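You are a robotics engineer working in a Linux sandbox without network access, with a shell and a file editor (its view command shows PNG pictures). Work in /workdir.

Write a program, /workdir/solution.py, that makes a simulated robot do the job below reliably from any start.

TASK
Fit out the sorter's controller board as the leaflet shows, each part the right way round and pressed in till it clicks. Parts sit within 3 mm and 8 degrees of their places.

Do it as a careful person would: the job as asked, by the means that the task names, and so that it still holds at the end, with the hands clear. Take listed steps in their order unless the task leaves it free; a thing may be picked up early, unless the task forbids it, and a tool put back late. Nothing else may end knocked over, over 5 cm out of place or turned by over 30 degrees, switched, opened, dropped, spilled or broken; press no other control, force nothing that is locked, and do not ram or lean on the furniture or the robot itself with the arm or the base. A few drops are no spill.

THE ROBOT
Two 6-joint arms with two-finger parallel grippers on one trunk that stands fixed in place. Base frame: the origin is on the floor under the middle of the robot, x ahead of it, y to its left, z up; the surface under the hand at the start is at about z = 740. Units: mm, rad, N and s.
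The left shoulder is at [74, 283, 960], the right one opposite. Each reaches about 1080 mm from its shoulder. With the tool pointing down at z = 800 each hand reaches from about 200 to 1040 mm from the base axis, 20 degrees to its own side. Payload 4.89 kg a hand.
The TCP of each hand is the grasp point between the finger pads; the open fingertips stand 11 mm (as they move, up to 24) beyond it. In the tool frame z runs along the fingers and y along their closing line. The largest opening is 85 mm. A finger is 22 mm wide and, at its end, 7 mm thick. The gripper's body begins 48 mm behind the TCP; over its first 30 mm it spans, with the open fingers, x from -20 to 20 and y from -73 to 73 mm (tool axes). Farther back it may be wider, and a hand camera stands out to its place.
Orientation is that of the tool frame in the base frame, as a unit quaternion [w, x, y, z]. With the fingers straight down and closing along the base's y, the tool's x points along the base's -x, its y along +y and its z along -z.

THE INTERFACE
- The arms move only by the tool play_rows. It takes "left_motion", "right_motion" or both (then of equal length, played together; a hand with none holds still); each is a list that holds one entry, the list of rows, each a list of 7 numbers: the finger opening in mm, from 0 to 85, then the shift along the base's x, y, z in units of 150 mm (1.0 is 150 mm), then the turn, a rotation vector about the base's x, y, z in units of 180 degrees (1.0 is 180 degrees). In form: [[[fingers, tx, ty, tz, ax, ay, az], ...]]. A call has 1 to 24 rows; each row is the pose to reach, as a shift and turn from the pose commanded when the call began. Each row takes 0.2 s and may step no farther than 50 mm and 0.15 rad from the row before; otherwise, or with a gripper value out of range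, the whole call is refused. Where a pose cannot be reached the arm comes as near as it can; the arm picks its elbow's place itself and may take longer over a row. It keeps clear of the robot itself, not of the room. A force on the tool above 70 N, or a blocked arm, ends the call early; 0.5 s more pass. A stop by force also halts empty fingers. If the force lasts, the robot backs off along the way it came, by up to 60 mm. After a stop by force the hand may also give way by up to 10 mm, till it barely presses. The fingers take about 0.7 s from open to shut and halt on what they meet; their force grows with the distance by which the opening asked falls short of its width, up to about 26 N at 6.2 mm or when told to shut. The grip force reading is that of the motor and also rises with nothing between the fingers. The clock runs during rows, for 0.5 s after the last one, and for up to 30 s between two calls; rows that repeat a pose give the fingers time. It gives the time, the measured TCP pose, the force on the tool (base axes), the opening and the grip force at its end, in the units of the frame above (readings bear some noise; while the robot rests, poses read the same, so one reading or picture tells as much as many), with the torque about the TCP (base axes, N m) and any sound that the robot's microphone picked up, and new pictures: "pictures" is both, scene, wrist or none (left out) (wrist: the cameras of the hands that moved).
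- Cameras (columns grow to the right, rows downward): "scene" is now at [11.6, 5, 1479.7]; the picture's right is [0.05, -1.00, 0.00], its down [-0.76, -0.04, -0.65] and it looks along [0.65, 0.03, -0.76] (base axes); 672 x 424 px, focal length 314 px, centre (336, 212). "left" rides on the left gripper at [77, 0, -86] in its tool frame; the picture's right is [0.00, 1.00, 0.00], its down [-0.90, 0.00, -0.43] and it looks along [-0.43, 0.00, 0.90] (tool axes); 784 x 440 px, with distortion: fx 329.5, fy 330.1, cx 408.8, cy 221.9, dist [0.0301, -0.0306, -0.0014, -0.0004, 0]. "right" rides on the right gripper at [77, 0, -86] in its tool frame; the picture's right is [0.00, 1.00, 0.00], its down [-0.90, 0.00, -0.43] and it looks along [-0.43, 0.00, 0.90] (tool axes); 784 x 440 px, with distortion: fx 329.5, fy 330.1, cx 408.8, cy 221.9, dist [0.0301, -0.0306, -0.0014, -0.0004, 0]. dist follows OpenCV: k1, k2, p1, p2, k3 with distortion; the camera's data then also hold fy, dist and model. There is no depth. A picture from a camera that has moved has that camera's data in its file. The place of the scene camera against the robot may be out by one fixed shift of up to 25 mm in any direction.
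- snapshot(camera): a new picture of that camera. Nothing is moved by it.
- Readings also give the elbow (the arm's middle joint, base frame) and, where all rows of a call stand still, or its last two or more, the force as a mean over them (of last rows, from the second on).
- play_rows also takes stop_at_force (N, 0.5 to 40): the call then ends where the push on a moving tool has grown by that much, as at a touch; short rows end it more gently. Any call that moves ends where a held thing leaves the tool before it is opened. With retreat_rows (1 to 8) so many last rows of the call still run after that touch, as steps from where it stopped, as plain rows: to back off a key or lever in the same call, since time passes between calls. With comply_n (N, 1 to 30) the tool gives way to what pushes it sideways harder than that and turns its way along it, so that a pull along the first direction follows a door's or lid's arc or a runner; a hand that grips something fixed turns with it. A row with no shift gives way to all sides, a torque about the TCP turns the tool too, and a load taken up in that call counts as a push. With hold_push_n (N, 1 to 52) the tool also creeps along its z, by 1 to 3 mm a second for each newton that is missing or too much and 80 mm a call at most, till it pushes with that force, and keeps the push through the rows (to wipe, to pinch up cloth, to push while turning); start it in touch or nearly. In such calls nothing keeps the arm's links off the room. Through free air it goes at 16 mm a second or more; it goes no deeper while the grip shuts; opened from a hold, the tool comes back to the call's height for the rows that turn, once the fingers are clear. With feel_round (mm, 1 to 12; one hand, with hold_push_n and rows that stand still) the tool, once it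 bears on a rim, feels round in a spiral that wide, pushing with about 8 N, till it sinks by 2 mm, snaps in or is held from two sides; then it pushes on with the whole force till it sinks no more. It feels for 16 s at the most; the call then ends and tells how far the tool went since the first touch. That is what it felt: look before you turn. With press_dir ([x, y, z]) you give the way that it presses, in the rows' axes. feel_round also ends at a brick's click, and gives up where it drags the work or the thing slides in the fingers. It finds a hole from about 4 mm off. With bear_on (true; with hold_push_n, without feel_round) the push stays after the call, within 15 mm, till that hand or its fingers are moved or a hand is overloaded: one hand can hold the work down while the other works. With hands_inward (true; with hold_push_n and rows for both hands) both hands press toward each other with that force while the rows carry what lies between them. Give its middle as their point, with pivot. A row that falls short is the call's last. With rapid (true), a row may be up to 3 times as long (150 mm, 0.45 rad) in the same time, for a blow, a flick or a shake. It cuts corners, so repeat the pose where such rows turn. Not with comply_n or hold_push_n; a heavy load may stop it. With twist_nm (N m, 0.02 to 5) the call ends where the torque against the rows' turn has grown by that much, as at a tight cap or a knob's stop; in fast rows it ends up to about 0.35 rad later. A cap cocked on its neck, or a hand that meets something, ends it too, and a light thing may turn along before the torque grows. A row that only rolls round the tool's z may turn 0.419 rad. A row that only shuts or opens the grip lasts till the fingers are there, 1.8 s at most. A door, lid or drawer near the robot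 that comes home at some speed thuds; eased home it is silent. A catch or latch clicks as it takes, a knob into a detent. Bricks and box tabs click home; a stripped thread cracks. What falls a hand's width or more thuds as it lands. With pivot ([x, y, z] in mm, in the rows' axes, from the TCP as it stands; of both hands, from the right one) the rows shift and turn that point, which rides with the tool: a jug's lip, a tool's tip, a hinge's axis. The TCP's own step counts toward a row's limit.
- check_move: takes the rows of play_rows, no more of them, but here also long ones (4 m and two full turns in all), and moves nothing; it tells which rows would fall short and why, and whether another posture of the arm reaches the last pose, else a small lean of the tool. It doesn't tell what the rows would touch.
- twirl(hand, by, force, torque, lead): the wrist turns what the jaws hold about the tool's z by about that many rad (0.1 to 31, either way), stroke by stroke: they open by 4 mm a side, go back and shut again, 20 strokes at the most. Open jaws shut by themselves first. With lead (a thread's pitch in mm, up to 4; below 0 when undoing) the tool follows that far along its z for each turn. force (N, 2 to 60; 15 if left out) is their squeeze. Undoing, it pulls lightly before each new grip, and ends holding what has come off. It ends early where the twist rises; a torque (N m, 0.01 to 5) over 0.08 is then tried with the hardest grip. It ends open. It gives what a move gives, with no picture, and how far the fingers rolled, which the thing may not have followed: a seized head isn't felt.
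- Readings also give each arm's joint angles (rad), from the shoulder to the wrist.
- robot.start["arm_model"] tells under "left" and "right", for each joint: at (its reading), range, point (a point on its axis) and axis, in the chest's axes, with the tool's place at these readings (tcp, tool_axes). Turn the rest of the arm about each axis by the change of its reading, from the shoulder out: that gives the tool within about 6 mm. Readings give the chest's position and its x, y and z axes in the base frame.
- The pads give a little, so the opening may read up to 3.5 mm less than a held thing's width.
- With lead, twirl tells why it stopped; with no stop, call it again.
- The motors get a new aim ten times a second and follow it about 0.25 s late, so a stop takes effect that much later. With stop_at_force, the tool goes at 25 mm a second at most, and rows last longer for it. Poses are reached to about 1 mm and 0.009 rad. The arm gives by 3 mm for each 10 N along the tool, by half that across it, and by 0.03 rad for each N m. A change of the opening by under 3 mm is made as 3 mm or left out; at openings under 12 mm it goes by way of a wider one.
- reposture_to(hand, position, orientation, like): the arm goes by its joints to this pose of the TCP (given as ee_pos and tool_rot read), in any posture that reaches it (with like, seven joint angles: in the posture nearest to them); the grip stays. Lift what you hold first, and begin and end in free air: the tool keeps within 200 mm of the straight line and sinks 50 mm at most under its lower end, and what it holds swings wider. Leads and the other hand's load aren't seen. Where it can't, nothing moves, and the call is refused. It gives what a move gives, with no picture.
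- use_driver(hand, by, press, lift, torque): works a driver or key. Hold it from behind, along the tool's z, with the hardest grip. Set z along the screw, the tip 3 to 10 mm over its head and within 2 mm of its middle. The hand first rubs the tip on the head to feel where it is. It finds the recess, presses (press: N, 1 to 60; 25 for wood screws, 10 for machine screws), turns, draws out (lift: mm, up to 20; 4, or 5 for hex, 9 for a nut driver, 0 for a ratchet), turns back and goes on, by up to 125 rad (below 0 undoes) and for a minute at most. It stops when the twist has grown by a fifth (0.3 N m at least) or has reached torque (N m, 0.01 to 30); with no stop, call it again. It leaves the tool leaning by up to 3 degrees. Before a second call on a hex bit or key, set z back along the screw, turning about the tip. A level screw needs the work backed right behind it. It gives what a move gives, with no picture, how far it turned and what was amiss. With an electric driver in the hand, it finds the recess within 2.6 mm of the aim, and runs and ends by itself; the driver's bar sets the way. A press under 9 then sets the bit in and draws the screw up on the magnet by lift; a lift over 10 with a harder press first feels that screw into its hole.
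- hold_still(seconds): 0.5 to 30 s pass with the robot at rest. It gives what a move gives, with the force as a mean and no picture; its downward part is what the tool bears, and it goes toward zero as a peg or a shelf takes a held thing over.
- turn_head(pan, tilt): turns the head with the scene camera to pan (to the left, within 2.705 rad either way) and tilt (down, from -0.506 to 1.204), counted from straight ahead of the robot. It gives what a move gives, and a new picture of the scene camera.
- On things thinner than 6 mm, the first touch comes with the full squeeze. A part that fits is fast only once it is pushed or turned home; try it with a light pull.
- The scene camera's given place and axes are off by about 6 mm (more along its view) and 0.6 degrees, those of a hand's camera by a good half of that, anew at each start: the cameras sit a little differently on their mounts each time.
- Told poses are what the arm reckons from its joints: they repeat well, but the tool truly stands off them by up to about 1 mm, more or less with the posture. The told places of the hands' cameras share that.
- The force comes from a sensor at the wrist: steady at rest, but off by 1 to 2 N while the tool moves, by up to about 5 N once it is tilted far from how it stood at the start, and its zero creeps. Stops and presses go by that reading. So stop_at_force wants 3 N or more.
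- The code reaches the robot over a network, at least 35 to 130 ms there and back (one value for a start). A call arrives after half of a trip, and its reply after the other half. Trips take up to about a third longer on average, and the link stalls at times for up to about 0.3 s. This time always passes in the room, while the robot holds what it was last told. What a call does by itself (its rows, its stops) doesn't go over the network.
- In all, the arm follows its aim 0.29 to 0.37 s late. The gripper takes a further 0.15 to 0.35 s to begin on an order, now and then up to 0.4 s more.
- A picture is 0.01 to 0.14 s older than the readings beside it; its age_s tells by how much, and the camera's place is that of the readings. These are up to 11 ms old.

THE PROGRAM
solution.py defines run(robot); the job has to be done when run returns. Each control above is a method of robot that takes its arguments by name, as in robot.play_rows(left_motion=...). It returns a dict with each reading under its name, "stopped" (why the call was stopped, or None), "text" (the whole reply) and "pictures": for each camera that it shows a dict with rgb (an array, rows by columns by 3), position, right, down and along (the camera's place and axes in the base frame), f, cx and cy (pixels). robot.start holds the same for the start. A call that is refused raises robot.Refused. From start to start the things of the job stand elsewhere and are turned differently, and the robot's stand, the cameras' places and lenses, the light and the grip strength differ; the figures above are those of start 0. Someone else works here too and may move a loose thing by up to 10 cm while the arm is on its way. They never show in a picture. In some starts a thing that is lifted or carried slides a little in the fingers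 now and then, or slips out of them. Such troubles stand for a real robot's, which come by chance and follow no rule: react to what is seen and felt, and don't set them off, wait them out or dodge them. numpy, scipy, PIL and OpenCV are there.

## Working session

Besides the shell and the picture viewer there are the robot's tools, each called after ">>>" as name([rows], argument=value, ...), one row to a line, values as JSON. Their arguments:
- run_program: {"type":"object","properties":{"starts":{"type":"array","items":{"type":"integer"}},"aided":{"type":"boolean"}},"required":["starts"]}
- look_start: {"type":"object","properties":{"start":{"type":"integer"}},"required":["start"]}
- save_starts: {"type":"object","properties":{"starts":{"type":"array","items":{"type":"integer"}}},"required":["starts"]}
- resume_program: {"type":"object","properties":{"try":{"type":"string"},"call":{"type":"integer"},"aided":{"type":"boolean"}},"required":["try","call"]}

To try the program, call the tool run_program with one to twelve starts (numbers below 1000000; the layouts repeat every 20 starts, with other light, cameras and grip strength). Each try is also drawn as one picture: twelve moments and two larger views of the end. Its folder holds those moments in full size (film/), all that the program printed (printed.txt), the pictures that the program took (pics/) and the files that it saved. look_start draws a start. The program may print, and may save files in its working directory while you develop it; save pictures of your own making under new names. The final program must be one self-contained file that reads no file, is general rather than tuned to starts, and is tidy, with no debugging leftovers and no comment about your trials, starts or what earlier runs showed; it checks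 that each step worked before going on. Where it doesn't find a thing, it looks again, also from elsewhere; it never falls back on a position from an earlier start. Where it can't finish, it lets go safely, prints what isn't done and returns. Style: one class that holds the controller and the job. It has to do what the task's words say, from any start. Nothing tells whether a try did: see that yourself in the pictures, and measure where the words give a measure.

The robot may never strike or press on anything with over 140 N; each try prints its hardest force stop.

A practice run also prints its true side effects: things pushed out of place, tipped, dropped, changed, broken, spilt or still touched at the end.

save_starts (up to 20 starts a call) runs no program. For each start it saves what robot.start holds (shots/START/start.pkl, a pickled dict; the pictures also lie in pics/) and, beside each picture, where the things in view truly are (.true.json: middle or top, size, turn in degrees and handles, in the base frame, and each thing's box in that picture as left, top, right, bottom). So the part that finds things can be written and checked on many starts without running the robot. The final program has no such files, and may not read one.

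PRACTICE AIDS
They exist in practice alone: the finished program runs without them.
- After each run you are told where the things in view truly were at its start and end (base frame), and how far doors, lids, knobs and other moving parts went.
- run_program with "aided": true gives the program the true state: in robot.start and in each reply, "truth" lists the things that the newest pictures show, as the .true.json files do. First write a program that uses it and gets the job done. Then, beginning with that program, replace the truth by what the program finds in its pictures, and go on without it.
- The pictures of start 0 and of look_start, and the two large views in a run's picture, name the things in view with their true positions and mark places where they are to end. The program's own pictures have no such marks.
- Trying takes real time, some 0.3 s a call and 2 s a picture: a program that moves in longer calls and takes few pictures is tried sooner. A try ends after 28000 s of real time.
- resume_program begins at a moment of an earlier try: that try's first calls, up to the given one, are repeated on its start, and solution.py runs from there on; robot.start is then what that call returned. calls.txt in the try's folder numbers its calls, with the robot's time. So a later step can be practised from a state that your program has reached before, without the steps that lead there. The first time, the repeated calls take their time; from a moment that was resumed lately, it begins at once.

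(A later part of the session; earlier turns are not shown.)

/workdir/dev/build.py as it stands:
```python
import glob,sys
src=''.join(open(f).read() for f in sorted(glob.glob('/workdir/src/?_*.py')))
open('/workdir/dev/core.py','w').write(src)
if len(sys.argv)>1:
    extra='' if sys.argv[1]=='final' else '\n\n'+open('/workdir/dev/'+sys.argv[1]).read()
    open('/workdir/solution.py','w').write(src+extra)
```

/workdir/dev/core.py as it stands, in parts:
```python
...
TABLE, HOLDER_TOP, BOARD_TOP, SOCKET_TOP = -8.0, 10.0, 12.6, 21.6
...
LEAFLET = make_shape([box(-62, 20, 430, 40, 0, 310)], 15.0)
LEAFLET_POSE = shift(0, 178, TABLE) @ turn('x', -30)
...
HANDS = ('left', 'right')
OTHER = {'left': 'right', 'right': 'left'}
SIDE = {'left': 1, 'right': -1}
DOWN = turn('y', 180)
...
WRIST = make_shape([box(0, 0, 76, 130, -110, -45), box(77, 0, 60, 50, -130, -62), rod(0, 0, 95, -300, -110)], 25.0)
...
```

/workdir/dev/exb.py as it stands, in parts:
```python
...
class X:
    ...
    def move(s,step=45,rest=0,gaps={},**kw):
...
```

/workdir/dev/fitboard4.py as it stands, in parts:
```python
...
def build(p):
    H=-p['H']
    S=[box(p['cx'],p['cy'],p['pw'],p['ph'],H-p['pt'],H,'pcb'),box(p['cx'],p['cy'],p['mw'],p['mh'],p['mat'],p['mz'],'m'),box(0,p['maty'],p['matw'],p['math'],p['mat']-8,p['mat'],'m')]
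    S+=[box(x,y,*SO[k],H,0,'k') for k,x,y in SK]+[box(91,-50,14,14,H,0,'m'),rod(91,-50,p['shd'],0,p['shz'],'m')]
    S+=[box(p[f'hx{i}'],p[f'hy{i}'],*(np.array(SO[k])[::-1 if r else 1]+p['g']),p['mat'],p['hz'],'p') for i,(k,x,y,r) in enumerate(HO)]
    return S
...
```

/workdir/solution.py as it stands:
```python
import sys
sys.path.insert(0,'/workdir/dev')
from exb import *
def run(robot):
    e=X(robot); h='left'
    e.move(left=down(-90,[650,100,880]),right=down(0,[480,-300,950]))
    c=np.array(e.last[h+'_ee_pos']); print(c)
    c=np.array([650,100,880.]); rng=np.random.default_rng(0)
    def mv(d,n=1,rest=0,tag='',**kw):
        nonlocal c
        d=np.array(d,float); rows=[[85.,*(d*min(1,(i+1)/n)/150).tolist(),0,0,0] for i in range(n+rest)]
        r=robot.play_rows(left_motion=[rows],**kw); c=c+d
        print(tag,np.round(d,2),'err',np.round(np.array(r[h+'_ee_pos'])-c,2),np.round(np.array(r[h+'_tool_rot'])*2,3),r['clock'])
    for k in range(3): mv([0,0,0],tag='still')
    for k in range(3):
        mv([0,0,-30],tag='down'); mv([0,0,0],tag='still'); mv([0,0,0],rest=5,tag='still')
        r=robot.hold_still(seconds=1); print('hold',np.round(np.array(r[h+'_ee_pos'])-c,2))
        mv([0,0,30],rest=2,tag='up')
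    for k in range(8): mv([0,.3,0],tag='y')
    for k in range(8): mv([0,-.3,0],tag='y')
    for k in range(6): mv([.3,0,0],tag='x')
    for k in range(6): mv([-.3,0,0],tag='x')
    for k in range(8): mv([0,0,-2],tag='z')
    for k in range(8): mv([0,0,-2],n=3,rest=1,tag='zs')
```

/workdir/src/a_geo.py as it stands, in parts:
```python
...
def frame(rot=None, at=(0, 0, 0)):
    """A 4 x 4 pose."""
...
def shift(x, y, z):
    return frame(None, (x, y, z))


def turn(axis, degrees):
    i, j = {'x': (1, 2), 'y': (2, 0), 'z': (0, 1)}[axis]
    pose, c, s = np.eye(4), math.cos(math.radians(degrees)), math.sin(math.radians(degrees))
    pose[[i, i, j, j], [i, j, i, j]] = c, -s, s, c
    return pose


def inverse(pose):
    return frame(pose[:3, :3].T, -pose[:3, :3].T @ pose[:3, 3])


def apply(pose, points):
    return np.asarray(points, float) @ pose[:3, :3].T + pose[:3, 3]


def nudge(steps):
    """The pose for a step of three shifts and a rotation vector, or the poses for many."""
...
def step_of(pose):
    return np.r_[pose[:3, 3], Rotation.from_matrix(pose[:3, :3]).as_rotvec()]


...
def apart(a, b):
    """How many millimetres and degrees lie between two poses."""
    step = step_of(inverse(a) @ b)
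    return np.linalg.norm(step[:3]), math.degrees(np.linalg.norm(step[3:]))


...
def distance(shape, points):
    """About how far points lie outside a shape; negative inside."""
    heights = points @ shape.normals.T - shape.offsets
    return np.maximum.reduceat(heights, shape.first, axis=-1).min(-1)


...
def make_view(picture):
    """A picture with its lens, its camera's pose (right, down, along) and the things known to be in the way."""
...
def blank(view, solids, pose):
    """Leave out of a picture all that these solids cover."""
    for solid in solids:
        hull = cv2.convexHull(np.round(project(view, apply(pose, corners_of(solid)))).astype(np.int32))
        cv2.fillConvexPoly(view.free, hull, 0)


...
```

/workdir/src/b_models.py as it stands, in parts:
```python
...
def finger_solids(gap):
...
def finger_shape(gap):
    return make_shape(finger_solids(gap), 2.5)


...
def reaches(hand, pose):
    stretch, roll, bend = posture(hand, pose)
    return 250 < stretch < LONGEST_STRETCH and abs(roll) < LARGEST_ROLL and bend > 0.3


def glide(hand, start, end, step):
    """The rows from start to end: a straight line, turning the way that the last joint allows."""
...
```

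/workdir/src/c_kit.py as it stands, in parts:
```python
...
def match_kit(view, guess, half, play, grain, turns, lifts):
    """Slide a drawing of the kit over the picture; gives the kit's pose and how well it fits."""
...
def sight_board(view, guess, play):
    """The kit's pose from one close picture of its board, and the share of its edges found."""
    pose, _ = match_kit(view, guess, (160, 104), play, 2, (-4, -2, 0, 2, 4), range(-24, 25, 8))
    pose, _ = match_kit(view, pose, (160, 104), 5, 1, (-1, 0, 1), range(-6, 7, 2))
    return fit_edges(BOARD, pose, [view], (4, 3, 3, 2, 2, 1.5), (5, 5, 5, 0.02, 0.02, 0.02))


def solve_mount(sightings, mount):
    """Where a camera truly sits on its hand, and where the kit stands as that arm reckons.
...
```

```bash
df -h /workdir | tail -1; cd /workdir/src; cat > f_job.py <<'E'


# ---------------------------------------------------------------- the controller and the job

CRUISE = 105.0
BOARD_LOOKS = [(260, 0, 25), (190, -65, 45), (190, 0, -5), (190, 65, 45), (175, 0, 55)]
SIDE_LOOKS = [(280, -90, 0), (300, 30, -65), (280, 130, 0), (300, 30, 65), (300, 20, 0)]


class GiveUp(Exception):
    """The step at hand can't be done as it was planned."""


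class BoardFitter:
    def __init__(self, robot):
        self.robot, self.reply = robot, robot.start
        self.aim = {hand: self.tool(hand) for hand in HANDS}
        self.gap = {hand: min(85.0, robot.start[hand + '_width']) for hand in HANDS}
        self.told_mount = {hand: inverse(self.tool(hand)) @ make_view(robot.start['pictures'][hand]).pose
                           for hand in HANDS}
        self.mount = dict(self.told_mount)
        self.kit = {hand: shift(650, 0, 748) @ turn('z', -90) for hand in HANDS}

    # ------------------------------------------------------------ moving

    def tool(self, hand):
        w, x, y, z = self.reply[hand + '_tool_rot']
        return frame(Rotation.from_quat([x, y, z, w]).as_matrix(), self.reply[hand + '_ee_pos'])

    def play(self, tracks, rest=0, pictures=None, **options):
        """Play each hand's rows of poses; gives whether they ran to their end."""
        count = max(map(len, tracks.values())) + rest
        tracks = {hand: track + track[-1:] * (count - len(track)) for hand, track in tracks.items()}
        for first in range(0, count, 24):
            parts = {hand: [self.aim[hand]] + track[first:first + 24] for hand, track in tracks.items()}
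            motions = {hand + '_motion': [[[float(self.gap[hand]), *((pose - part[0])[:3, 3] / 150).tolist(),
                                            *(step_of(pose @ inverse(part[0]))[3:] / math.pi).tolist()]
                                           for pose in part[1:]]] for hand, part in parts.items()}
            if pictures and first + 24 >= count:
                motions['pictures'] = pictures
            self.reply = self.robot.play_rows(**motions, **options)
            for hand, part in parts.items():
                self.follow(hand, part if self.reply['stopped'] else part[-1:] * 2)
            if self.reply['stopped']:
                return False
        return True

    def follow(self, hand, track):
        """Keep track of the commanded pose, from which rows are counted: it lies on the track just played."""
        tool = self.tool(hand)
        nearest = []
        for a, b in zip(track, track[1:]):
            way = (b - a)[:3, 3]
            share = np.clip((tool - a)[:3, 3] @ way / (way @ way + 1e-9), 0, 1)
            nearest.append(frame((b if share > 0.5 else a)[:3, :3], a[:3, 3] + share * way))
        aim = min(nearest, key=lambda pose: np.dot(apart(pose, tool), (1, 1)))
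        length, degrees = apart(aim, tool)
        self.aim[hand] = aim @ nudge(step_of(inverse(aim) @ tool) * (1 if length > 2.5 or degrees > 1.5 else 0.1))

    def line(self, hand, *poses, step=45.0):
        track = [self.aim[hand]]
        for pose in poses:
            track += glide(hand, track[-1], pose, step)
        return track[1:]

    def clears_leaflet(self, hand, pose, gap, margin=8.0):
        points = np.vstack([finger_shape(round(gap)).corners, WRIST.points])
        return distance(LEAFLET, apply(inverse(self.kit[hand] @ LEAFLET_POSE) @ pose, points)).min() > margin

    def route(self, hand, goal):
        """Rows that go up, across over everything on the table, and down to the goal."""
        start = self.aim[hand]
        for height in (CRUISE, 170, 240, 330):
            over = [shift(0, 0, max(0, self.kit[hand][2, 3] + height - pose[2, 3])) @ pose for pose in (start, goal)]
            across = glide(hand, *over, 45.0)
            if all(self.clears_leaflet(hand, pose, self.gap[hand]) for pose in across):
                up, down = (glide(hand, a, b, 45.0) if apart(a, b)[0] > 0.01 else []
                            for a, b in ((start, over[0]), (over[1], goal)))
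                return up + across + down
        raise GiveUp('there is no way past the leaflet')

    def travel(self, goals, **options):
        """Bring each hand to its goal through free air."""
        for _ in range(3):
            arrived = self.play({hand: self.route(hand, goal) for hand, goal in goals.items()}, **options)
            if arrived and all(np.less(apart(self.tool(hand), goal), 3).all() for hand, goal in goals.items()):
                return
        raise GiveUp('a hand did not get where it was sent')

    def home(self, hand):
        return shift(420, SIDE[hand] * 400, self.kit[hand][2, 3] + 200) @ DOWN

    # ------------------------------------------------------------ looking

    def view(self, hand):
        """The picture that this hand's camera took with the last move."""
        view = make_view(self.reply['pictures'][hand])
        view.hand = hand
        view.tool = frame(view.pose[:3, :3] @ self.told_mount[hand][:3, :3].T, self.reply[hand + '_ee_pos'])
        view.pose = view.tool @ self.mount[hand]
        view.gap = self.reply[hand + '_width']
        blank(view, finger_solids(view.gap), view.tool)
        return view

    def vantage(self, hand, target, far, yaw, pitch=25.0):
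        """The tool pose whose camera looks at target from that far, pitched from the vertical towards yaw."""
        lean = math.degrees(math.acos(self.mount[hand][2, 2]))
        pose = turn('z', yaw) @ turn('y', lean - pitch) @ DOWN
        camera = pose @ self.mount[hand]
        return shift(*(target - far * camera[:3, 2] - camera[:3, 3])) @ pose

    def find_kit(self):
        """Find the kit roughly with the head's camera, turning the head if need be."""
        picture = self.reply['pictures']['scene']
        for pan, tilt in ((0, 0.9), (0.45, 0.9), (-0.45, 0.9), (0, 0.6), (0, 0.9)):
            view = make_view(picture)
            kit, _ = match_kit(view, self.kit['left'], (360, 200), 320, 4, range(-40, 41, 4), [0])
            kit, score = match_kit(view, kit, (360, 200), 24, 4, range(-3, 4), [0])
            if score > 0.4:
                self.kit = {hand: kit for hand in HANDS}
                return
            self.travel({hand: self.home(hand) for hand in HANDS})
            self.reply = self.robot.turn_head(pan=pan, tilt=tilt)
            picture = self.reply['pictures']['scene']
        raise GiveUp('the board was not found')

    def calibrate(self):
        """Each hand in turn looks at the board from all sides, while the other looks over its half of the table."""
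        views = []
        for hand in HANDS:
            other, sightings = OTHER[hand], []
            for (far, yaw, pitch), (x, y, side_yaw) in zip(BOARD_LOOKS, SIDE_LOOKS):
                middle, side = apply(self.kit[hand], [(0, 0, BOARD_TOP), (SIDE[hand] * x, y, 0)])
                self.travel({hand: self.vantage(hand, middle, far, yaw, pitch),
                             other: self.vantage(other, side, 280, side_yaw)}, rest=1, pictures='wrist')
                view = self.view(hand)
                views += [view, self.view(other)]
                kit, share = sight_board(view, self.kit[hand], 20 if sightings else 60)
                if share > 0.45:
                    sightings.append((view.tool, inverse(view.pose) @ kit))
                    self.kit[hand] = kit
            if len(sightings) < 4:
                raise GiveUp('the board could not be measured')
            self.mount[hand], self.kit[hand], misfit = solve_mount(sightings, self.mount[hand])
            print(hand, len(sightings), round(misfit, 2), np.round(self.kit[hand][:3, 3], 2), np.round(self.mount[hand][:3, 3], 2))
            if hand == HANDS[0]:
                self.kit[other] = self.kit[hand]
        for view in views:
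            view.pose = view.tool @ self.mount[view.hand]
        return views
E
cd ../dev; cat > collect.py <<'E'
import pickle
def pack(v,**k): return dict(png=cv2.imencode('.png',v.rgb)[1],hand=v.hand,tool=v.tool,pose=v.pose,gap=v.gap,focal=v.focal,centre=v.centre,lens=v.lens,**k)
class Spy:
    def __init__(s,r): s.r=r; s.start=r.start; s.Refused=r.Refused; s.truth=[]; s.note(r.start)
    def note(s,rep):
        for t in rep.get('truth') or []:
            if not any(u['name']==t['name'] and np.linalg.norm(np.subtract(u['centre'],t['centre']))<12 for u in s.truth): s.truth.append(t)
        return rep
    def __getattr__(s,n): return lambda **k:s.note(getattr(s.r,n)(**k))
def run(robot):
    spy=Spy(robot); f=BoardFitter(spy); f.find_kit(); V=[pack(v,tag='survey') for v in f.calibrate()]
    rng=np.random.default_rng(int(abs(robot.start['left_ee_pos'][0])*10)); K=f.kit['left']
    def X(t): return apply(inverse(K),t['centre'])[0]
    done=set(); f.gap={h:36 for h in HANDS}
    while True:
        todo=sorted((i for i in range(len(spy.truth)) if i not in done),key=lambda i:X(spy.truth[i]))
        if not todo: break
        pick={}
        for h in HANDS:
            c=[i for i in todo if (X(spy.truth[i])<0)==(h=='left')]
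            if c: pick[h]=c[0]
        if len(pick)==2 and X(spy.truth[pick['right']])-X(spy.truth[pick['left']])<330: del pick['left']
        done|=set(pick.values()); yaws={}
        for h,i in pick.items():
            for k in range(200):
                a=rng.uniform(-130,130); b=a+rng.choice([-70,70]); c=np.array(spy.truth[i]['centre'])+rng.normal(0,2,3)
                P=[f.vantage(h,c,175,y) for y in(a,b)]
                if all(reaches(h,p) and f.clears_leaflet(h,p,36) for p in P): break
            else: P=[f.vantage(h,c,200,y,40) for y in(-30,30)]; print('far',spy.truth[i])
            yaws[h]=P
        for k in(0,1):
            g={h:P[k] for h,P in yaws.items()}
            for h in HANDS:
                if h not in g and apart(f.aim[h],f.home(h))[0]>10: g[h]=f.home(h)
            try: f.travel(g,rest=1,pictures='wrist')
            except GiveUp as e: print('giveup',e,f.reply['text'][-300:]); continue
            for h in yaws: V.append(pack(f.view(h),tag=pick[h]))
    pickle.dump(dict(views=V,truth=spy.truth,kit=f.kit,mount=f.mount),open('data.pkl','wb')); print(len(spy.truth),len(V))
E
python build.py collect.py
```

```text
/dev/vda        252G  1.7G   80G   3% /
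```

>>> run_program(starts=[1,2], aided=true)

```text
start 1: the program ran to its end; ended at 111 s after 31 calls; force stops 0; side effects: none; picture: runs/008_start1/film.png
truly, at the start (base frame, mm): blue relay middle [651.0, 364.0, 754.0], turned 87.0 degrees; orange relay middle [553.0, 236.0, 758.0], turned 76.0 degrees; blue relay middle [488.0, -267.0, 758.0], turned -14.0 degrees; orange relay middle [709.0, 110.0, 758.0], turned 51.0 degrees; yellow fuse middle [636.0, 259.0, 750.0], turned 121.0 degrees; red fuse middle [737.0, -81.0, 750.0], turned 43.0 degrees; purple fuse middle [542.0, -199.0, 750.0], turned 18.0 degrees; red driver board middle [714.0, 305.0, 758.0], turned -61.0 degrees; red driver board middle [745.0, -231.0, 758.0], turned 25.0 degrees; processor board middle [605.0, -190.0, 760.0], turned -90.0 degrees; display board middle [605.0, 215.0, 759.0], turned -90.0 degrees; short terminal plug middle [604.0, 280.0, 754.0], turned 107.0 degrees; long terminal plug middle [532.0, -267.0, 754.0], turned 28.0 degrees; short terminal plug middle [569.0, -335.0, 752.0], turned 37.0 degrees; medium terminal plug middle [534.0, 165.0, 754.0], turned 171.0 degrees; black buzzer middle [706.0, -187.0, 758.0], turned -167.0 degrees
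truly, at the end (base frame, mm): blue relay middle [651.0, 364.0, 754.0], turned 87.0 degrees; orange relay middle [553.0, 236.0, 758.0], turned 76.0 degrees; blue relay middle [488.0, -267.0, 758.0], turned -14.0 degrees; orange relay middle [709.0, 110.0, 758.0], turned 51.0 degrees; yellow fuse middle [636.0, 259.0, 750.0], turned 121.0 degrees; red fuse middle [737.0, -81.0, 750.0], turned 43.0 degrees; purple fuse middle [542.0, -199.0, 750.0], turned 18.0 degrees; red driver board middle [714.0, 305.0, 758.0], turned -61.0 degrees; red driver board middle [745.0, -231.0, 758.0], turned 25.0 degrees; processor board middle [605.0, -190.0, 760.0], turned -90.0 degrees; display board middle [605.0, 215.0, 759.0], turned -90.0 degrees; short terminal plug middle [604.0, 280.0, 754.0], turned 107.0 degrees; long terminal plug middle [532.0, -267.0, 754.0], turned 28.0 degrees; short terminal plug middle [569.0, -335.0, 752.0], turned 37.0 degrees; medium terminal plug middle [534.0, 165.0, 754.0], turned 171.0 degrees; black buzzer middle [706.0, -187.0, 758.0], turned -167.0 degrees
left 5 0.93 [594.93  10.87 747.54] [ 70.88   0.08 -74.12]
right 5 0.79 [594.61  10.24 748.18] [ 75.49  -2.89 -83.8 ]
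16 52

start 2: the program ran to its end; ended at 167 s after 46 calls; force stops 0; side effects: none; picture: runs/008_start2/film.png
truly, at the start (base frame, mm): blue relay middle [551.0, 423.0, 752.0], turned -87.0 degrees; orange relay middle [603.0, 374.0, 758.0], turned -165.0 degrees; blue relay middle [767.0, -237.0, 758.0], turned 127.0 degrees; orange relay middle [758.0, 98.0, 758.0], turned -99.0 degrees; yellow fuse middle [627.0, 359.0, 750.0], turned -78.0 degrees; red fuse middle [553.0, -276.0, 750.0], turned 10.0 degrees; purple fuse middle [750.0, -146.0, 750.0], turned 37.0 degrees; red driver board middle [629.0, 447.0, 750.0], turned 167.0 degrees; red driver board middle [747.0, -316.0, 750.0], turned 60.0 degrees; processor board middle [655.0, -140.0, 760.0], turned -90.0 degrees; display board middle [655.0, 265.0, 759.0], turned -90.0 degrees; short terminal plug middle [565.0, 496.0, 746.0], turned 138.0 degrees; long terminal plug middle [529.0, -141.0, 754.0], turned 63.0 degrees; short terminal plug middle [808.0, -321.0, 746.0], turned 48.0 degrees; medium terminal plug middle [600.0, 220.0, 754.0], turned -3.0 degrees; black buzzer middle [700.0, -100.0, 758.0], turned 123.0 degrees
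truly, at the end (base frame, mm): blue relay middle [551.0, 423.0, 752.0], turned -87.0 degrees; orange relay middle [603.0, 374.0, 758.0], turned -165.0 degrees; blue relay middle [767.0, -237.0, 758.0], turned 127.0 degrees; orange relay middle [758.0, 98.0, 758.0], turned -99.0 degrees; yellow fuse middle [627.0, 359.0, 750.0], turned -78.0 degrees; red fuse middle [553.0, -276.0, 750.0], turned 10.0 degrees; purple fuse middle [750.0, -146.0, 750.0], turned 37.0 degrees; red driver board middle [629.0, 447.0, 750.0], turned 167.0 degrees; red driver board middle [747.0, -316.0, 750.0], turned 60.0 degrees; processor board middle [655.0, -140.0, 760.0], turned -90.0 degrees; display board middle [655.0, 265.0, 759.0], turned -90.0 degrees; short terminal plug middle [565.0, 496.0, 746.0], turned 138.0 degrees; long terminal plug middle [529.0, -141.0, 754.0], turned 63.0 degrees; short terminal plug middle [808.0, -321.0, 746.0], turned 48.0 degrees; medium terminal plug middle [600.0, 220.0, 754.0], turned -3.0 degrees; black buzzer middle [700.0, -100.0, 758.0], turned 123.0 degrees
left 5 0.95 [644.22  60.19 748.27] [ 79.59  -3.19 -94.3 ]
right 5 0.6 [645.25  60.05 748.15] [ 76.52  -2.75 -86.54]
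24 68
```

```bash
ls -la --time-style=full-iso /workdir/runs/00[89]*/ | head -40
```

```text
/workdir/runs/008_start1/:
total 28272
drwxr-xr-x  4 agent agent     4096 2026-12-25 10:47:42.439922534 +0000 .
drwxr-xr-x 10 agent agent     4096 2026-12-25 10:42:56.363910467 +0000 ..
-rw-r--r--  1 agent agent      613 1970-01-01 00:00:00.000000000 +0000 calls.txt
-rw-r--r--  1 agent agent 27297214 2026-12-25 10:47:34.071922181 +0000 data.pkl
drwxr-xr-x  2 agent agent     4096 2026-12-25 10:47:42.431922533 +0000 film
-rw-r--r--  1 agent agent  1587647 1970-01-01 00:00:00.000000000 +0000 film.png
drwxr-xr-x  2 agent agent     4096 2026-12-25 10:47:34.000913336 +0000 pics
-rw-r--r--  1 agent agent      123 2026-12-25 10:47:34.071922181 +0000 printed.txt
-rw-r--r--  1 agent agent    33617 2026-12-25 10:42:56.368486908 +0000 solution.py

/workdir/runs/008_start2/:
total 31520
drwxr-xr-x  4 agent agent     4096 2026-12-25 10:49:11.003926269 +0000 .
drwxr-xr-x 10 agent agent     4096 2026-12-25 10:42:56.363910467 +0000 ..
-rw-r--r--  1 agent agent      928 1970-01-01 00:00:00.000000000 +0000 calls.txt
-rw-r--r--  1 agent agent 30578566 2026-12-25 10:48:54.439925570 +0000 data.pkl
drwxr-xr-x  2 agent agent     4096 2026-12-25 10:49:10.991926268 +0000 film
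-rw-r--r--  1 agent agent  1630660 1970-01-01 00:00:00.000000000 +0000 film.png
drwxr-xr-x  2 agent agent     4096 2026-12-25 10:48:54.405626135 +0000 pics
-rw-r--r--  1 agent agent      122 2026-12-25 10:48:54.439925570 +0000 printed.txt
-rw-r--r--  1 agent agent    33617 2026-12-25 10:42:55.720786324 +0000 solution.py
```

```bash
cd /workdir/dev
python - <<'E'
import pickle
d=pickle.load(open('../runs/008_start2/data.pkl','rb'))
for t in d['truth'][14:]: print(t)
E
cat ../runs/008_start1/calls.txt | tr '\n' ';'
```

```text
{'name': 'medium terminal plug', 'centre': [600.0, 220.0, 754.0], 'size': [20.0, 13.0, 23.0], 'yaw': -3.0, 'tilt': 90, 'foot_top_z': [748.0, 761.0]}
{'name': 'black buzzer', 'centre': [700.0, -100.0, 758.0], 'size': [18.0, 18.0, 20.0], 'yaw': 123.0, 'tilt': 0, 'foot_top_z': [748.0, 768.0]}
{'name': 'white knob', 'centre': [771.0, 263.0, 756.0], 'size': [20.0, 20.0, 17.0], 'yaw': 97.0, 'tilt': 0, 'foot_top_z': [748.0, 765.0]}
{'name': 'controller board', 'centre': [645.0, 60.0, 764.0], 'size': [268.0, 168.0, 32.0], 'yaw': -90.0, 'tilt': 0, 'foot_top_z': [748.0, 780.0]}
{'name': 'controller kit board', 'centre': [670.0, 60.0, 749.0], 'size': [680.0, 290.0, 18.0], 'yaw': -90.0, 'tilt': 0, 'foot_top_z': [740.0, 758.0]}
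{'name': 'checkered cloth', 'centre': [779.0, 526.0, 762.0], 'corners': [[697.0, 589.0, 748.0], [686.0, 460.0, 742.0], [831.0, 478.0, 758.0], [871.0, 614.0, 742.0]], 'top_z': 808.0, 'own_corners': [[740.0, 540.0, 741.0], [687.0, 487.0, 772.0], [774.0, 431.0, 741.0], [828.0, 593.0, 746.0]], 'lies_open': 0.22}
{'name': 'teal lead', 'centre': [759.0, -398.0, 743.0], 'corners': [[744.0, -330.0, 742.0], [741.0, -480.0, 746.0], [777.0, -480.0, 746.0], [770.0, -327.0, 742.0]], 'top_z': 746.0}
{'name': 'yellow lead', 'centre': [683.0, -399.0, 743.0], 'corners': [[670.0, -332.0, 742.0], [665.0, -480.0, 746.0], [701.0, -480.0, 746.0], [697.0, -331.0, 742.0]], 'top_z': 747.0}
{'name': 'green lead', 'centre': [531.0, -398.0, 743.0], 'corners': [[512.0, -333.0, 742.0], [513.0, -480.0, 746.0], [549.0, -480.0, 746.0], [541.0, -328.0, 742.0]], 'top_z': 747.0}
{'name': 'black lead', 'centre': [607.0, -398.0, 743.0], 'corners': [[588.0, -333.0, 742.0], [589.0, -480.0, 746.0], [625.0, -480.0, 746.0], [617.0, -328.0, 742.0]], 'top_z': 746.0}
1 2.8 s play_rows;2 6.6 s play_rows;3 10.6 s play_rows;4 14.9 s play_rows;5 18.7 s play_rows;6 22.2 s play_rows;7 25.9 s play_rows;8 30.2 s play_rows;9 34.4 s play_rows;10 38.2 s play_rows;11 42.4 s play_rows;12 45.5 s play_rows;13 51.1 s play_rows;14 54.1 s play_rows;15 57.3 s play_rows;16 61.6 s play_rows;17 64.7 s play_rows;18 70.3 s play_rows;19 72.1 s play_rows;20 75.3 s play_rows;21 80.8 s play_rows;22 81.9 s play_rows;23 85.0 s play_rows;24 90.5 s play_rows;25 92.0 s play_rows;26 95.1 s play_rows;27 97.3 s play_rows;28 100.4 s play_rows;29 105.9 s play_rows;30 107.8 s play_rows;31 110.9 s play_rows;
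```

```bash
cd /workdir/dev; python - <<'E'
s=open('collect.py').read()
s=s.replace("            if not any(u['name']","            if 'lead' in t['name'] or 'cloth' in t['name'] or 'controller' in t['name'] or max(t.get('size',[99]))>60: continue\n            if not any(u['name']")
open('collect.py','w').write(s)
E
python build.py collect.py
```

```text
(no output)
```

>>> run_program(starts=[0,3,4,5,6,7,8,9,10], aided=true)

```text
start 0: the program ran to its end; ended at 126 s after 34 calls; force stops 0; side effects: none; picture: runs/009_start0/film.png
truly, at the start (base frame, mm): blue relay middle [547.0, 346.0, 758.0], turned 166.0 degrees; orange relay middle [786.0, 277.0, 758.0], turned 162.0 degrees; blue relay middle [772.0, -264.0, 758.0], turned 72.0 degrees; orange relay middle [726.0, 211.0, 758.0], turned -107.0 degrees; yellow fuse middle [780.0, 142.0, 750.0], turned 133.0 degrees; red fuse middle [535.0, -262.0, 750.0], turned -121.0 degrees; purple fuse middle [683.0, -133.0, 750.0], turned 165.0 degrees; red driver board middle [768.0, 426.0, 752.0], turned -169.0 degrees; red driver board middle [697.0, -221.0, 758.0], turned 95.0 degrees; processor board middle [617.0, -131.0, 757.0], turned 110.0 degrees; display board middle [655.0, 265.0, 759.0], turned -90.0 degrees; short terminal plug middle [540.0, 398.0, 754.0], turned -60.0 degrees; long terminal plug middle [530.0, -216.0, 754.0], turned -116.0 degrees; short terminal plug middle [525.0, -94.0, 754.0], turned 152.0 degrees; medium terminal plug middle [621.0, 218.0, 754.0], turned 22.0 degrees; black buzzer middle [743.0, -97.0, 758.0], turned 5.0 degrees
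truly, at the end (base frame, mm): blue relay middle [547.0, 346.0, 758.0], turned 166.0 degrees; orange relay middle [786.0, 277.0, 758.0], turned 162.0 degrees; blue relay middle [772.0, -264.0, 758.0], turned 72.0 degrees; orange relay middle [726.0, 211.0, 758.0], turned -107.0 degrees; yellow fuse middle [780.0, 142.0, 750.0], turned 133.0 degrees; red fuse middle [535.0, -262.0, 750.0], turned -121.0 degrees; red driver board middle [768.0, 426.0, 752.0], turned -169.0 degrees; red driver board middle [697.0, -221.0, 758.0], turned 95.0 degrees; processor board middle [617.0, -131.0, 757.0], turned 110.0 degrees; display board middle [655.0, 265.0, 759.0], turned -90.0 degrees; short terminal plug middle [540.0, 398.0, 754.0], turned -60.0 degrees; long terminal plug middle [530.0, -216.0, 754.0], turned -116.0 degrees; short terminal plug middle [525.0, -94.0, 754.0], turned 152.0 degrees; medium terminal plug middle [601.0, 279.0, 754.0], turned 21.0 degrees; black buzzer middle [743.0, -97.0, 758.0], turned 5.0 degrees; white knob middle [769.0, -138.0, 756.0], turned 172.0 degrees
left 5 0.59 [645.02  60.79 748.52] [ 80.74  -0.18 -93.63]
right 5 0.58 [645.22  59.89 748.42] [ 73.81   1.43 -83.78]
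18 56

start 3: the program ran to its end; ended at 120 s after 32 calls; force stops 0; side effects: none; picture: runs/009_start3/film.png
truly, at the start (base frame, mm): blue relay middle [730.0, 280.0, 758.0], turned -151.0 degrees; orange relay middle [509.0, 399.0, 758.0], turned -174.0 degrees; blue relay middle [489.0, -122.0, 758.0], turned -52.0 degrees; orange relay middle [719.0, 215.0, 758.0], turned 139.0 degrees; yellow fuse middle [556.0, 443.0, 750.0], turned 73.0 degrees; red fuse middle [716.0, -189.0, 750.0], turned -118.0 degrees; purple fuse middle [530.0, -75.0, 762.0], turned -90.0 degrees; red driver board middle [751.0, 463.0, 751.0], turned -179.0 degrees; red driver board middle [654.0, -188.0, 758.0], turned 179.0 degrees; processor board middle [605.0, -90.0, 760.0], turned -90.0 degrees; display board middle [605.0, 315.0, 759.0], turned -90.0 degrees; short terminal plug middle [682.0, 388.0, 754.0], turned -90.0 degrees; long terminal plug middle [752.0, 42.0, 754.0], turned -101.0 degrees; short terminal plug middle [698.0, -242.0, 750.0], turned 113.0 degrees; medium terminal plug middle [562.0, 295.0, 754.0], turned -140.0 degrees; black buzzer middle [707.0, -77.0, 758.0], turned -143.0 degrees
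truly, at the end (base frame, mm): blue relay middle [730.0, 280.0, 758.0], turned -151.0 degrees; orange relay middle [509.0, 399.0, 758.0], turned -174.0 degrees; blue relay middle [489.0, -122.0, 758.0], turned -52.0 degrees; orange relay middle [719.0, 215.0, 758.0], turned 139.0 degrees; yellow fuse middle [556.0, 443.0, 750.0], turned 73.0 degrees; red fuse middle [716.0, -189.0, 750.0], turned -118.0 degrees; purple fuse middle [530.0, -75.0, 762.0], turned -90.0 degrees; red driver board middle [751.0, 463.0, 751.0], turned -179.0 degrees; red driver board middle [654.0, -188.0, 758.0], turned 179.0 degrees; processor board middle [605.0, -90.0, 760.0], turned -90.0 degrees; display board middle [605.0, 315.0, 759.0], turned -90.0 degrees; short terminal plug middle [682.0, 388.0, 754.0], turned -90.0 degrees; long terminal plug middle [752.0, 42.0, 754.0], turned -101.0 degrees; short terminal plug middle [698.0, -242.0, 750.0], turned 113.0 degrees; medium terminal plug middle [562.0, 295.0, 754.0], turned -140.0 degrees; black buzzer middle [707.0, -77.0, 758.0], turned -143.0 degrees
left 5 0.58 [595.09 109.59 748.3 ] [ 7.714e+01 -8.000e-02 -8.764e+01]
right 5 0.63 [595.3  109.67 747.91] [ 74.59  -1.69 -88.44]
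17 54

start 4: the program crashed; ended at 32 s after 10 calls; force stops 0; side effects: none; picture: runs/009_start4/film.png
truly, at the start (base frame, mm): blue relay middle [653.0, 473.0, 750.0], turned -138.0 degrees; orange relay middle [592.0, 474.0, 750.0], turned 36.0 degrees; blue relay middle [737.0, -289.0, 754.0], turned -110.0 degrees; orange relay middle [758.0, 206.0, 758.0], turned 134.0 degrees; yellow fuse middle [796.0, 421.0, 750.0], turned -70.0 degrees; red fuse middle [785.0, -34.0, 750.0], turned 94.0 degrees; purple fuse middle [609.0, -58.0, 750.0], turned -93.0 degrees; red driver board middle [579.0, 330.0, 758.0], turned -93.0 degrees; red driver board middle [746.0, -167.0, 758.0], turned -77.0 degrees; processor board middle [655.0, -90.0, 760.0], turned -90.0 degrees; display board middle [643.0, 289.0, 757.0], turned -113.0 degrees; short terminal plug middle [546.0, 303.0, 754.0], turned -137.0 degrees; long terminal plug middle [682.0, -284.0, 749.0], turned -19.0 degrees; short terminal plug middle [609.0, -164.0, 754.0], turned -46.0 degrees; medium terminal plug middle [580.0, 295.0, 762.0], turned 0.0 degrees; black buzzer middle [730.0, -75.0, 761.0], turned -90.0 degrees
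truly, at the end (base frame, mm): blue relay middle [653.0, 473.0, 750.0], turned -138.0 degrees; orange relay middle [592.0, 474.0, 750.0], turned 36.0 degrees; orange relay middle [758.0, 206.0, 758.0], turned 134.0 degrees; yellow fuse middle [796.0, 421.0, 750.0], turned -70.0 degrees; purple fuse middle [609.0, -58.0, 750.0], turned -93.0 degrees; red driver board middle [579.0, 330.0, 758.0], turned -93.0 degrees; red driver board middle [746.0, -167.0, 758.0], turned -77.0 degrees; processor board middle [655.0, -90.0, 760.0], turned -90.0 degrees; display board middle [643.0, 289.0, 757.0], turned -113.0 degrees; short terminal plug middle [546.0, 303.0, 754.0], turned -137.0 degrees; short terminal plug middle [609.0, -164.0, 754.0], turned -46.0 degrees; medium terminal plug middle [580.0, 295.0, 762.0], turned 0.0 degrees; black buzzer middle [730.0, -75.0, 761.0], turned -90.0 degrees; white knob middle [794.0, 113.0, 756.0], turned -46.0 degrees; controller board middle [645.0, 110.0, 764.0], turned -90.0 degrees; controller kit board middle [670.0, 110.0, 749.0], turned -90.0 degrees
left 5 0.67 [644.37 110.67 747.55] [ 73.64  -0.9  -88.69]
Traceback (most recent call last):
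  File "solution.py", line 667, in run
    spy=Spy(robot); f=BoardFitter(spy); f.find_kit(); V=[pack(v,tag='survey') for v in f.calibrate()]
                                                                                       ~~~~~~~~~~~^^
  File "solution.py", line 637, in calibrate
    self.travel({hand: self.vantage(hand, middle, far, yaw, pitch),
    ~~~~~~~~~~~^^^^^^^^^^^^^^^^^^^^^^^^^^^^^^^^^^^^^^^^^^^^^^^^^^^^
  File "solution.py", line 591, in travel
    raise GiveUp('a hand did not get where it was sent')
<run_path>.GiveUp: a hand did not get where it was sent

start 5: the program ran to its end; ended at 115 s after 29 calls; force stops 0; side effects: none; picture: runs/009_start5/film.png
truly, at the start (base frame, mm): blue relay middle [566.0, 240.0, 758.0], turned 153.0 degrees; orange relay middle [694.0, 348.0, 758.0], turned -17.0 degrees; blue relay middle [644.0, -238.0, 758.0], turned 57.0 degrees; orange relay middle [713.0, 88.0, 758.0], turned 89.0 degrees; yellow fuse middle [606.0, 249.0, 750.0], turned 50.0 degrees; red fuse middle [544.0, -389.0, 745.0], turned 36.0 degrees; purple fuse middle [620.0, -192.0, 763.0], turned 37.0 degrees; red driver board middle [700.0, 221.0, 758.0], turned 95.0 degrees; red driver board middle [698.0, -270.0, 758.0], turned -96.0 degrees; processor board middle [570.0, -166.0, 757.0], turned 90.0 degrees; display board middle [593.0, 178.0, 757.0], turned -12.0 degrees; short terminal plug middle [507.0, 319.0, 754.0], turned -61.0 degrees; long terminal plug middle [741.0, -199.0, 754.0], turned -33.0 degrees; short terminal plug middle [740.0, -326.0, 754.0], turned -164.0 degrees; medium terminal plug middle [530.0, 195.0, 762.0], turned 0.0 degrees; black buzzer middle [708.0, -181.0, 757.0],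 turned -89.0 degrees
truly, at the end (base frame, mm): blue relay middle [566.0, 240.0, 758.0], turned 153.0 degrees; orange relay middle [694.0, 348.0, 758.0], turned -17.0 degrees; blue relay middle [644.0, -238.0, 758.0], turned 57.0 degrees; orange relay middle [713.0, 88.0, 758.0], turned 89.0 degrees; yellow fuse middle [606.0, 249.0, 750.0], turned 50.0 degrees; red fuse middle [544.0, -389.0, 745.0], turned 36.0 degrees; purple fuse middle [620.0, -192.0, 763.0], turned 37.0 degrees; red driver board middle [700.0, 221.0, 758.0], turned 95.0 degrees; red driver board middle [698.0, -270.0, 758.0], turned -96.0 degrees; processor board middle [570.0, -166.0, 757.0], turned 90.0 degrees; display board middle [593.0, 178.0, 757.0], turned -12.0 degrees; short terminal plug middle [507.0, 319.0, 754.0], turned -61.0 degrees; long terminal plug middle [741.0, -199.0, 754.0], turned -33.0 degrees; short terminal plug middle [740.0, -326.0, 754.0], turned -164.0 degrees; medium terminal plug middle [530.0, 195.0, 762.0], turned 0.0 degrees; black buzzer middle [708.0, -181.0, 757.0], turned -89.0 degrees
left 5 0.53 [594.68   9.88 748.11] [ 75.69  -1.02 -86.71]
right 5 0.59 [594.53  10.34 748.09] [ 77.61  -0.24 -89.69]
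17 54

start 6: the program ran to its end; ended at 127 s after 33 calls; force stops 0; side effects: none; picture: runs/009_start6/film.png
truly, at the start (base frame, mm): blue relay middle [840.0, 129.0, 758.0], turned -18.0 degrees; orange relay middle [776.0, 362.0, 755.0], turned 165.0 degrees; blue relay middle [691.0, -341.0, 756.0], turned 27.0 degrees; orange relay middle [809.0, 190.0, 758.0], turned 120.0 degrees; yellow fuse middle [748.0, 309.0, 750.0], turned -15.0 degrees; red fuse middle [593.0, -379.0, 746.0], turned 101.0 degrees; purple fuse middle [630.0, -175.0, 762.0], turned -90.0 degrees; red driver board middle [607.0, 322.0, 758.0], turned 37.0 degrees; red driver board middle [863.0, -346.0, 750.0], turned 174.0 degrees; processor board middle [705.0, -189.0, 760.0], turned -90.0 degrees; display board middle [705.0, 215.0, 759.0], turned -90.0 degrees; short terminal plug middle [658.0, 361.0, 746.0], turned -111.0 degrees; long terminal plug middle [838.0, -215.0, 754.0], turned 166.0 degrees; short terminal plug middle [817.0, -63.0, 754.0], turned 137.0 degrees; medium terminal plug middle [664.0, 195.0, 754.0], turned -93.0 degrees; black buzzer middle [739.0, -165.0, 758.0], turned 0.0 degrees
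truly, at the end (base frame, mm): blue relay middle [840.0, 129.0, 758.0], turned -18.0 degrees; orange relay middle [776.0, 362.0, 755.0], turned 165.0 degrees; blue relay middle [691.0, -341.0, 756.0], turned 27.0 degrees; orange relay middle [809.0, 190.0, 758.0], turned 120.0 degrees; yellow fuse middle [748.0, 309.0, 750.0], turned -15.0 degrees; red fuse middle [593.0, -379.0, 746.0], turned 101.0 degrees; purple fuse middle [630.0, -175.0, 762.0], turned -90.0 degrees; red driver board middle [607.0, 322.0, 758.0], turned 37.0 degrees; red driver board middle [863.0, -346.0, 750.0], turned 174.0 degrees; processor board middle [705.0, -189.0, 760.0], turned -90.0 degrees; display board middle [705.0, 215.0, 759.0], turned -90.0 degrees; short terminal plug middle [658.0, 361.0, 746.0], turned -111.0 degrees; long terminal plug middle [838.0, -215.0, 754.0], turned 166.0 degrees; short terminal plug middle [817.0, -63.0, 754.0], turned 137.0 degrees; medium terminal plug middle [664.0, 195.0, 754.0], turned -93.0 degrees; white knob middle [814.0, 280.0, 756.0], turned -135.0 degrees
left 5 0.84 [694.63  10.07 747.91] [ 74.49   0.84 -85.35]
right 5 0.85 [694.92  10.32 748.15] [ 76.1    0.64 -85.63]
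17 54

start 7: the program ran to its end; ended at 104 s after 28 calls; force stops 0; side effects: none; picture: runs/009_start7/film.png
truly, at the start (base frame, mm): blue relay middle [581.0, 234.0, 758.0], turned -106.0 degrees; orange relay middle [642.0, 343.0, 750.0], turned 30.0 degrees; blue relay middle [808.0, -363.0, 758.0], turned -164.0 degrees; orange relay middle [766.0, 98.0, 758.0], turned -178.0 degrees; yellow fuse middle [606.0, 283.0, 750.0], turned -5.0 degrees; red fuse middle [518.0, -365.0, 747.0], turned 16.0 degrees; purple fuse middle [596.0, -204.0, 750.0], turned -174.0 degrees; red driver board middle [673.0, 217.0, 758.0], turned -38.0 degrees; red driver board middle [756.0, -356.0, 758.0], turned -3.0 degrees; processor board middle [655.0, -239.0, 760.0], turned -90.0 degrees; display board middle [655.0, 165.0, 759.0], turned -90.0 degrees; short terminal plug middle [779.0, 141.0, 754.0], turned -9.0 degrees; long terminal plug middle [769.0, -91.0, 754.0], turned -61.0 degrees; short terminal plug middle [798.0, -144.0, 754.0], turned 160.0 degrees; medium terminal plug middle [580.0, 145.0, 762.0], turned 0.0 degrees; black buzzer middle [730.0, -225.0, 761.0], turned -90.0 degrees
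truly, at the end (base frame, mm): blue relay middle [581.0, 234.0, 758.0], turned -106.0 degrees; orange relay middle [642.0, 343.0, 750.0], turned 30.0 degrees; blue relay middle [808.0, -363.0, 758.0], turned -164.0 degrees; orange relay middle [766.0, 98.0, 758.0], turned -178.0 degrees; yellow fuse middle [606.0, 283.0, 750.0], turned -5.0 degrees; red fuse middle [518.0, -365.0, 747.0], turned 16.0 degrees; purple fuse middle [596.0, -204.0, 750.0], turned -174.0 degrees; red driver board middle [673.0, 217.0, 758.0], turned -38.0 degrees; red driver board middle [756.0, -356.0, 758.0], turned -3.0 degrees; processor board middle [655.0, -239.0, 760.0], turned -90.0 degrees; display board middle [655.0, 165.0, 759.0], turned -90.0 degrees; short terminal plug middle [779.0, 141.0, 754.0], turned -9.0 degrees; long terminal plug middle [769.0, -91.0, 754.0], turned -61.0 degrees; short terminal plug middle [798.0, -144.0, 754.0], turned 160.0 degrees; medium terminal plug middle [580.0, 145.0, 762.0], turned 0.0 degrees; black buzzer middle [730.0, -225.0, 761.0], turned -90.0 degrees
left 5 0.63 [644.9  -39.59 747.96] [ 75.45   2.74 -82.86]
right 5 0.54 [644.74 -39.75 748.43] [ 80.83   4.31 -87.07]
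16 52

start 8: the program ran to its end; ended at 131 s after 35 calls; force stops 0; side effects: none; picture: runs/009_start8/film.png
truly, at the start (base frame, mm): blue relay middle [832.0, 218.0, 754.0], turned -45.0 degrees; orange relay middle [592.0, 271.0, 752.0], turned 68.0 degrees; blue relay middle [651.0, -444.0, 754.0], turned -66.0 degrees; orange relay middle [702.0, 84.0, 758.0], turned -9.0 degrees; yellow fuse middle [529.0, 210.0, 750.0], turned -21.0 degrees; red fuse middle [796.0, -205.0, 750.0], turned 23.0 degrees; purple fuse middle [699.0, -264.0, 750.0], turned -131.0 degrees; red driver board middle [653.0, 301.0, 750.0], turned -161.0 degrees; red driver board middle [765.0, -469.0, 753.0], turned -116.0 degrees; processor board middle [655.0, -289.0, 760.0], turned -90.0 degrees; display board middle [655.0, 115.0, 759.0], turned -90.0 degrees; short terminal plug middle [609.0, 178.0, 754.0], turned 125.0 degrees; long terminal plug middle [706.0, -484.0, 749.0], turned -150.0 degrees; short terminal plug middle [512.0, -417.0, 748.0], turned 130.0 degrees; medium terminal plug middle [580.0, 95.0, 762.0], turned 0.0 degrees; black buzzer middle [755.0, -131.0, 758.0], turned -1.0 degrees
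truly, at the end (base frame, mm): blue relay middle [832.0, 218.0, 754.0], turned -45.0 degrees; orange relay middle [592.0, 271.0, 752.0], turned 68.0 degrees; blue relay middle [651.0, -444.0, 754.0], turned -66.0 degrees; orange relay middle [702.0, 84.0, 758.0], turned -9.0 degrees; yellow fuse middle [529.0, 210.0, 750.0], turned -21.0 degrees; red driver board middle [765.0, -469.0, 753.0], turned -116.0 degrees; processor board middle [655.0, -289.0, 760.0], turned -90.0 degrees; display board middle [655.0, 115.0, 759.0], turned -90.0 degrees; short terminal plug middle [609.0, 178.0, 754.0], turned 125.0 degrees; long terminal plug middle [706.0, -484.0, 749.0], turned -150.0 degrees; short terminal plug middle [512.0, -417.0, 748.0], turned 130.0 degrees; medium terminal plug middle [580.0, 95.0, 762.0], turned 0.0 degrees; white knob middle [780.0, 6.0, 756.0], turned -11.0 degrees; controller leaflet middle [929.0, -54.0, 873.0], turned -89.0 degrees; controller kit board middle [670.0, -90.0, 749.0], turned -90.0 degrees; controller board middle [645.0, -90.0, 764.0], turned -90.0 degrees
left 5 0.44 [645.13 -89.51 748.04] [ 76.81  -2.37 -90.73]
right 5 0.49 [645.1  -89.75 748.11] [ 76.95  -0.36 -83.62]
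17 54

start 9: the program ran to its end; ended at 110 s after 30 calls; force stops 0; side effects: none; picture: runs/009_start9/film.png
truly, at the start (base frame, mm): blue relay middle [624.0, 276.0, 758.0], turned -10.0 degrees; orange relay middle [721.0, 175.0, 764.0], turned 92.0 degrees; blue relay middle [571.0, -326.0, 760.0], turned -168.0 degrees; orange relay middle [730.0, 146.0, 766.0], turned -88.0 degrees; yellow fuse middle [548.0, 150.0, 750.0], turned -91.0 degrees; red fuse middle [529.0, -344.0, 750.0], turned -130.0 degrees; purple fuse middle [620.0, -214.0, 750.0], turned -84.0 degrees; red driver board middle [725.0, 310.0, 754.0], turned 169.0 degrees; red driver board middle [774.0, -349.0, 758.0], turned -146.0 degrees; processor board middle [655.0, -239.0, 760.0], turned -90.0 degrees; display board middle [655.0, 165.0, 759.0], turned -90.0 degrees; short terminal plug middle [589.0, 343.0, 746.0], turned -82.0 degrees; long terminal plug middle [769.0, -136.0, 754.0], turned 142.0 degrees; short terminal plug middle [784.0, -269.0, 754.0], turned -11.0 degrees; medium terminal plug middle [581.0, 122.0, 754.0], turned 7.0 degrees; black buzzer middle [712.0, -246.0, 758.0], turned 140.0 degrees
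truly, at the end (base frame, mm): blue relay middle [624.0, 276.0, 758.0], turned -10.0 degrees; orange relay middle [721.0, 175.0, 764.0], turned 92.0 degrees; blue relay middle [571.0, -326.0, 760.0], turned -168.0 degrees; orange relay middle [730.0, 146.0, 766.0], turned -88.0 degrees; yellow fuse middle [548.0, 150.0, 750.0], turned -91.0 degrees; red fuse middle [529.0, -344.0, 750.0], turned -130.0 degrees; purple fuse middle [620.0, -214.0, 750.0], turned -84.0 degrees; red driver board middle [725.0, 310.0, 754.0], turned 169.0 degrees; red driver board middle [774.0, -349.0, 758.0], turned -146.0 degrees; processor board middle [655.0, -239.0, 760.0], turned -90.0 degrees; display board middle [655.0, 165.0, 759.0], turned -90.0 degrees; short terminal plug middle [589.0, 343.0, 746.0], turned -82.0 degrees; long terminal plug middle [769.0, -136.0, 754.0], turned 142.0 degrees; short terminal plug middle [784.0, -269.0, 754.0], turned -11.0 degrees; medium terminal plug middle [581.0, 122.0, 754.0], turned 7.0 degrees; black buzzer middle [712.0, -246.0, 758.0], turned 140.0 degrees
left 5 0.53 [644.96 -39.61 747.79] [ 76.76   1.72 -89.13]
right 5 0.47 [644.36 -39.45 747.61] [ 78.77   1.5  -83.4 ]
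16 52

start 10: the program ran to its end; ended at 115 s after 32 calls; force stops 0; side effects: none; picture: runs/009_start10/film.png
truly, at the start (base frame, mm): blue relay middle [646.0, 353.0, 758.0], turned 151.0 degrees; orange relay middle [491.0, 323.0, 758.0], turned -9.0 degrees; blue relay middle [523.0, -385.0, 750.0], turned -100.0 degrees; orange relay middle [722.0, 130.0, 758.0], turned 2.0 degrees; yellow fuse middle [548.0, 420.0, 742.0], turned -120.0 degrees; red fuse middle [727.0, -78.0, 750.0], turned -171.0 degrees; purple fuse middle [708.0, -190.0, 750.0], turned -119.0 degrees; red driver board middle [601.0, 367.0, 750.0], turned 115.0 degrees; red driver board middle [745.0, -217.0, 758.0], turned 180.0 degrees; processor board middle [605.0, -190.0, 760.0], turned -90.0 degrees; display board middle [640.0, 205.0, 757.0], turned -136.0 degrees; short terminal plug middle [551.0, 341.0, 754.0], turned 74.0 degrees; long terminal plug middle [679.0, -381.0, 748.0], turned -166.0 degrees; short terminal plug middle [764.0, -313.0, 754.0], turned -147.0 degrees; medium terminal plug middle [548.0, 219.0, 754.0], turned -46.0 degrees; black buzzer middle [659.0, -189.0, 758.0], turned 14.0 degrees
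truly, at the end (base frame, mm): blue relay middle [646.0, 353.0, 758.0], turned 151.0 degrees; orange relay middle [491.0, 323.0, 758.0], turned -9.0 degrees; blue relay middle [523.0, -385.0, 750.0], turned -100.0 degrees; orange relay middle [722.0, 130.0, 758.0], turned 2.0 degrees; red fuse middle [727.0, -78.0, 750.0], turned -171.0 degrees; purple fuse middle [708.0, -190.0, 750.0], turned -119.0 degrees; red driver board middle [601.0, 367.0, 750.0], turned 115.0 degrees; red driver board middle [745.0, -217.0, 758.0], turned 180.0 degrees; processor board middle [605.0, -190.0, 760.0], turned -90.0 degrees; display board middle [640.0, 205.0, 757.0], turned -136.0 degrees; short terminal plug middle [551.0, 341.0, 754.0], turned 74.0 degrees; long terminal plug middle [679.0, -381.0, 748.0], turned -166.0 degrees; short terminal plug middle [764.0, -313.0, 754.0], turned -147.0 degrees; medium terminal plug middle [548.0, 219.0, 754.0], turned -46.0 degrees; black buzzer middle [659.0, -189.0, 758.0], turned 14.0 degrees; white knob middle [721.0, 61.0, 756.0], turned 53.0 degrees
left 5 0.71 [594.92  10.08 747.08] [ 77.82  -1.56 -82.07]
right 5 0.64 [594.3   10.1  747.53] [ 76.01  -1.09 -91.57]
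19 58
```

```bash
ls -la --time-style=full-iso /workdir/runs/009*/printed.txt | cut -c30-
```

```text
 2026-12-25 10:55:50.791943131 +0000 /workdir/runs/009_start0/printed.txt
 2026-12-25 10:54:40.683940174 +0000 /workdir/runs/009_start10/printed.txt
 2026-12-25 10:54:40.107940150 +0000 /workdir/runs/009_start3/printed.txt
 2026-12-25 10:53:10.259936360 +0000 /workdir/runs/009_start4/printed.txt
 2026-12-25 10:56:34.707944984 +0000 /workdir/runs/009_start5/printed.txt
 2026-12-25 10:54:52.223940661 +0000 /workdir/runs/009_start6/printed.txt
 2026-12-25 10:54:28.095939643 +0000 /workdir/runs/009_start7/printed.txt
 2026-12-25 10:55:57.287943405 +0000 /workdir/runs/009_start8/printed.txt
 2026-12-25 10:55:23.847941995 +0000 /workdir/runs/009_start9/printed.txt
```

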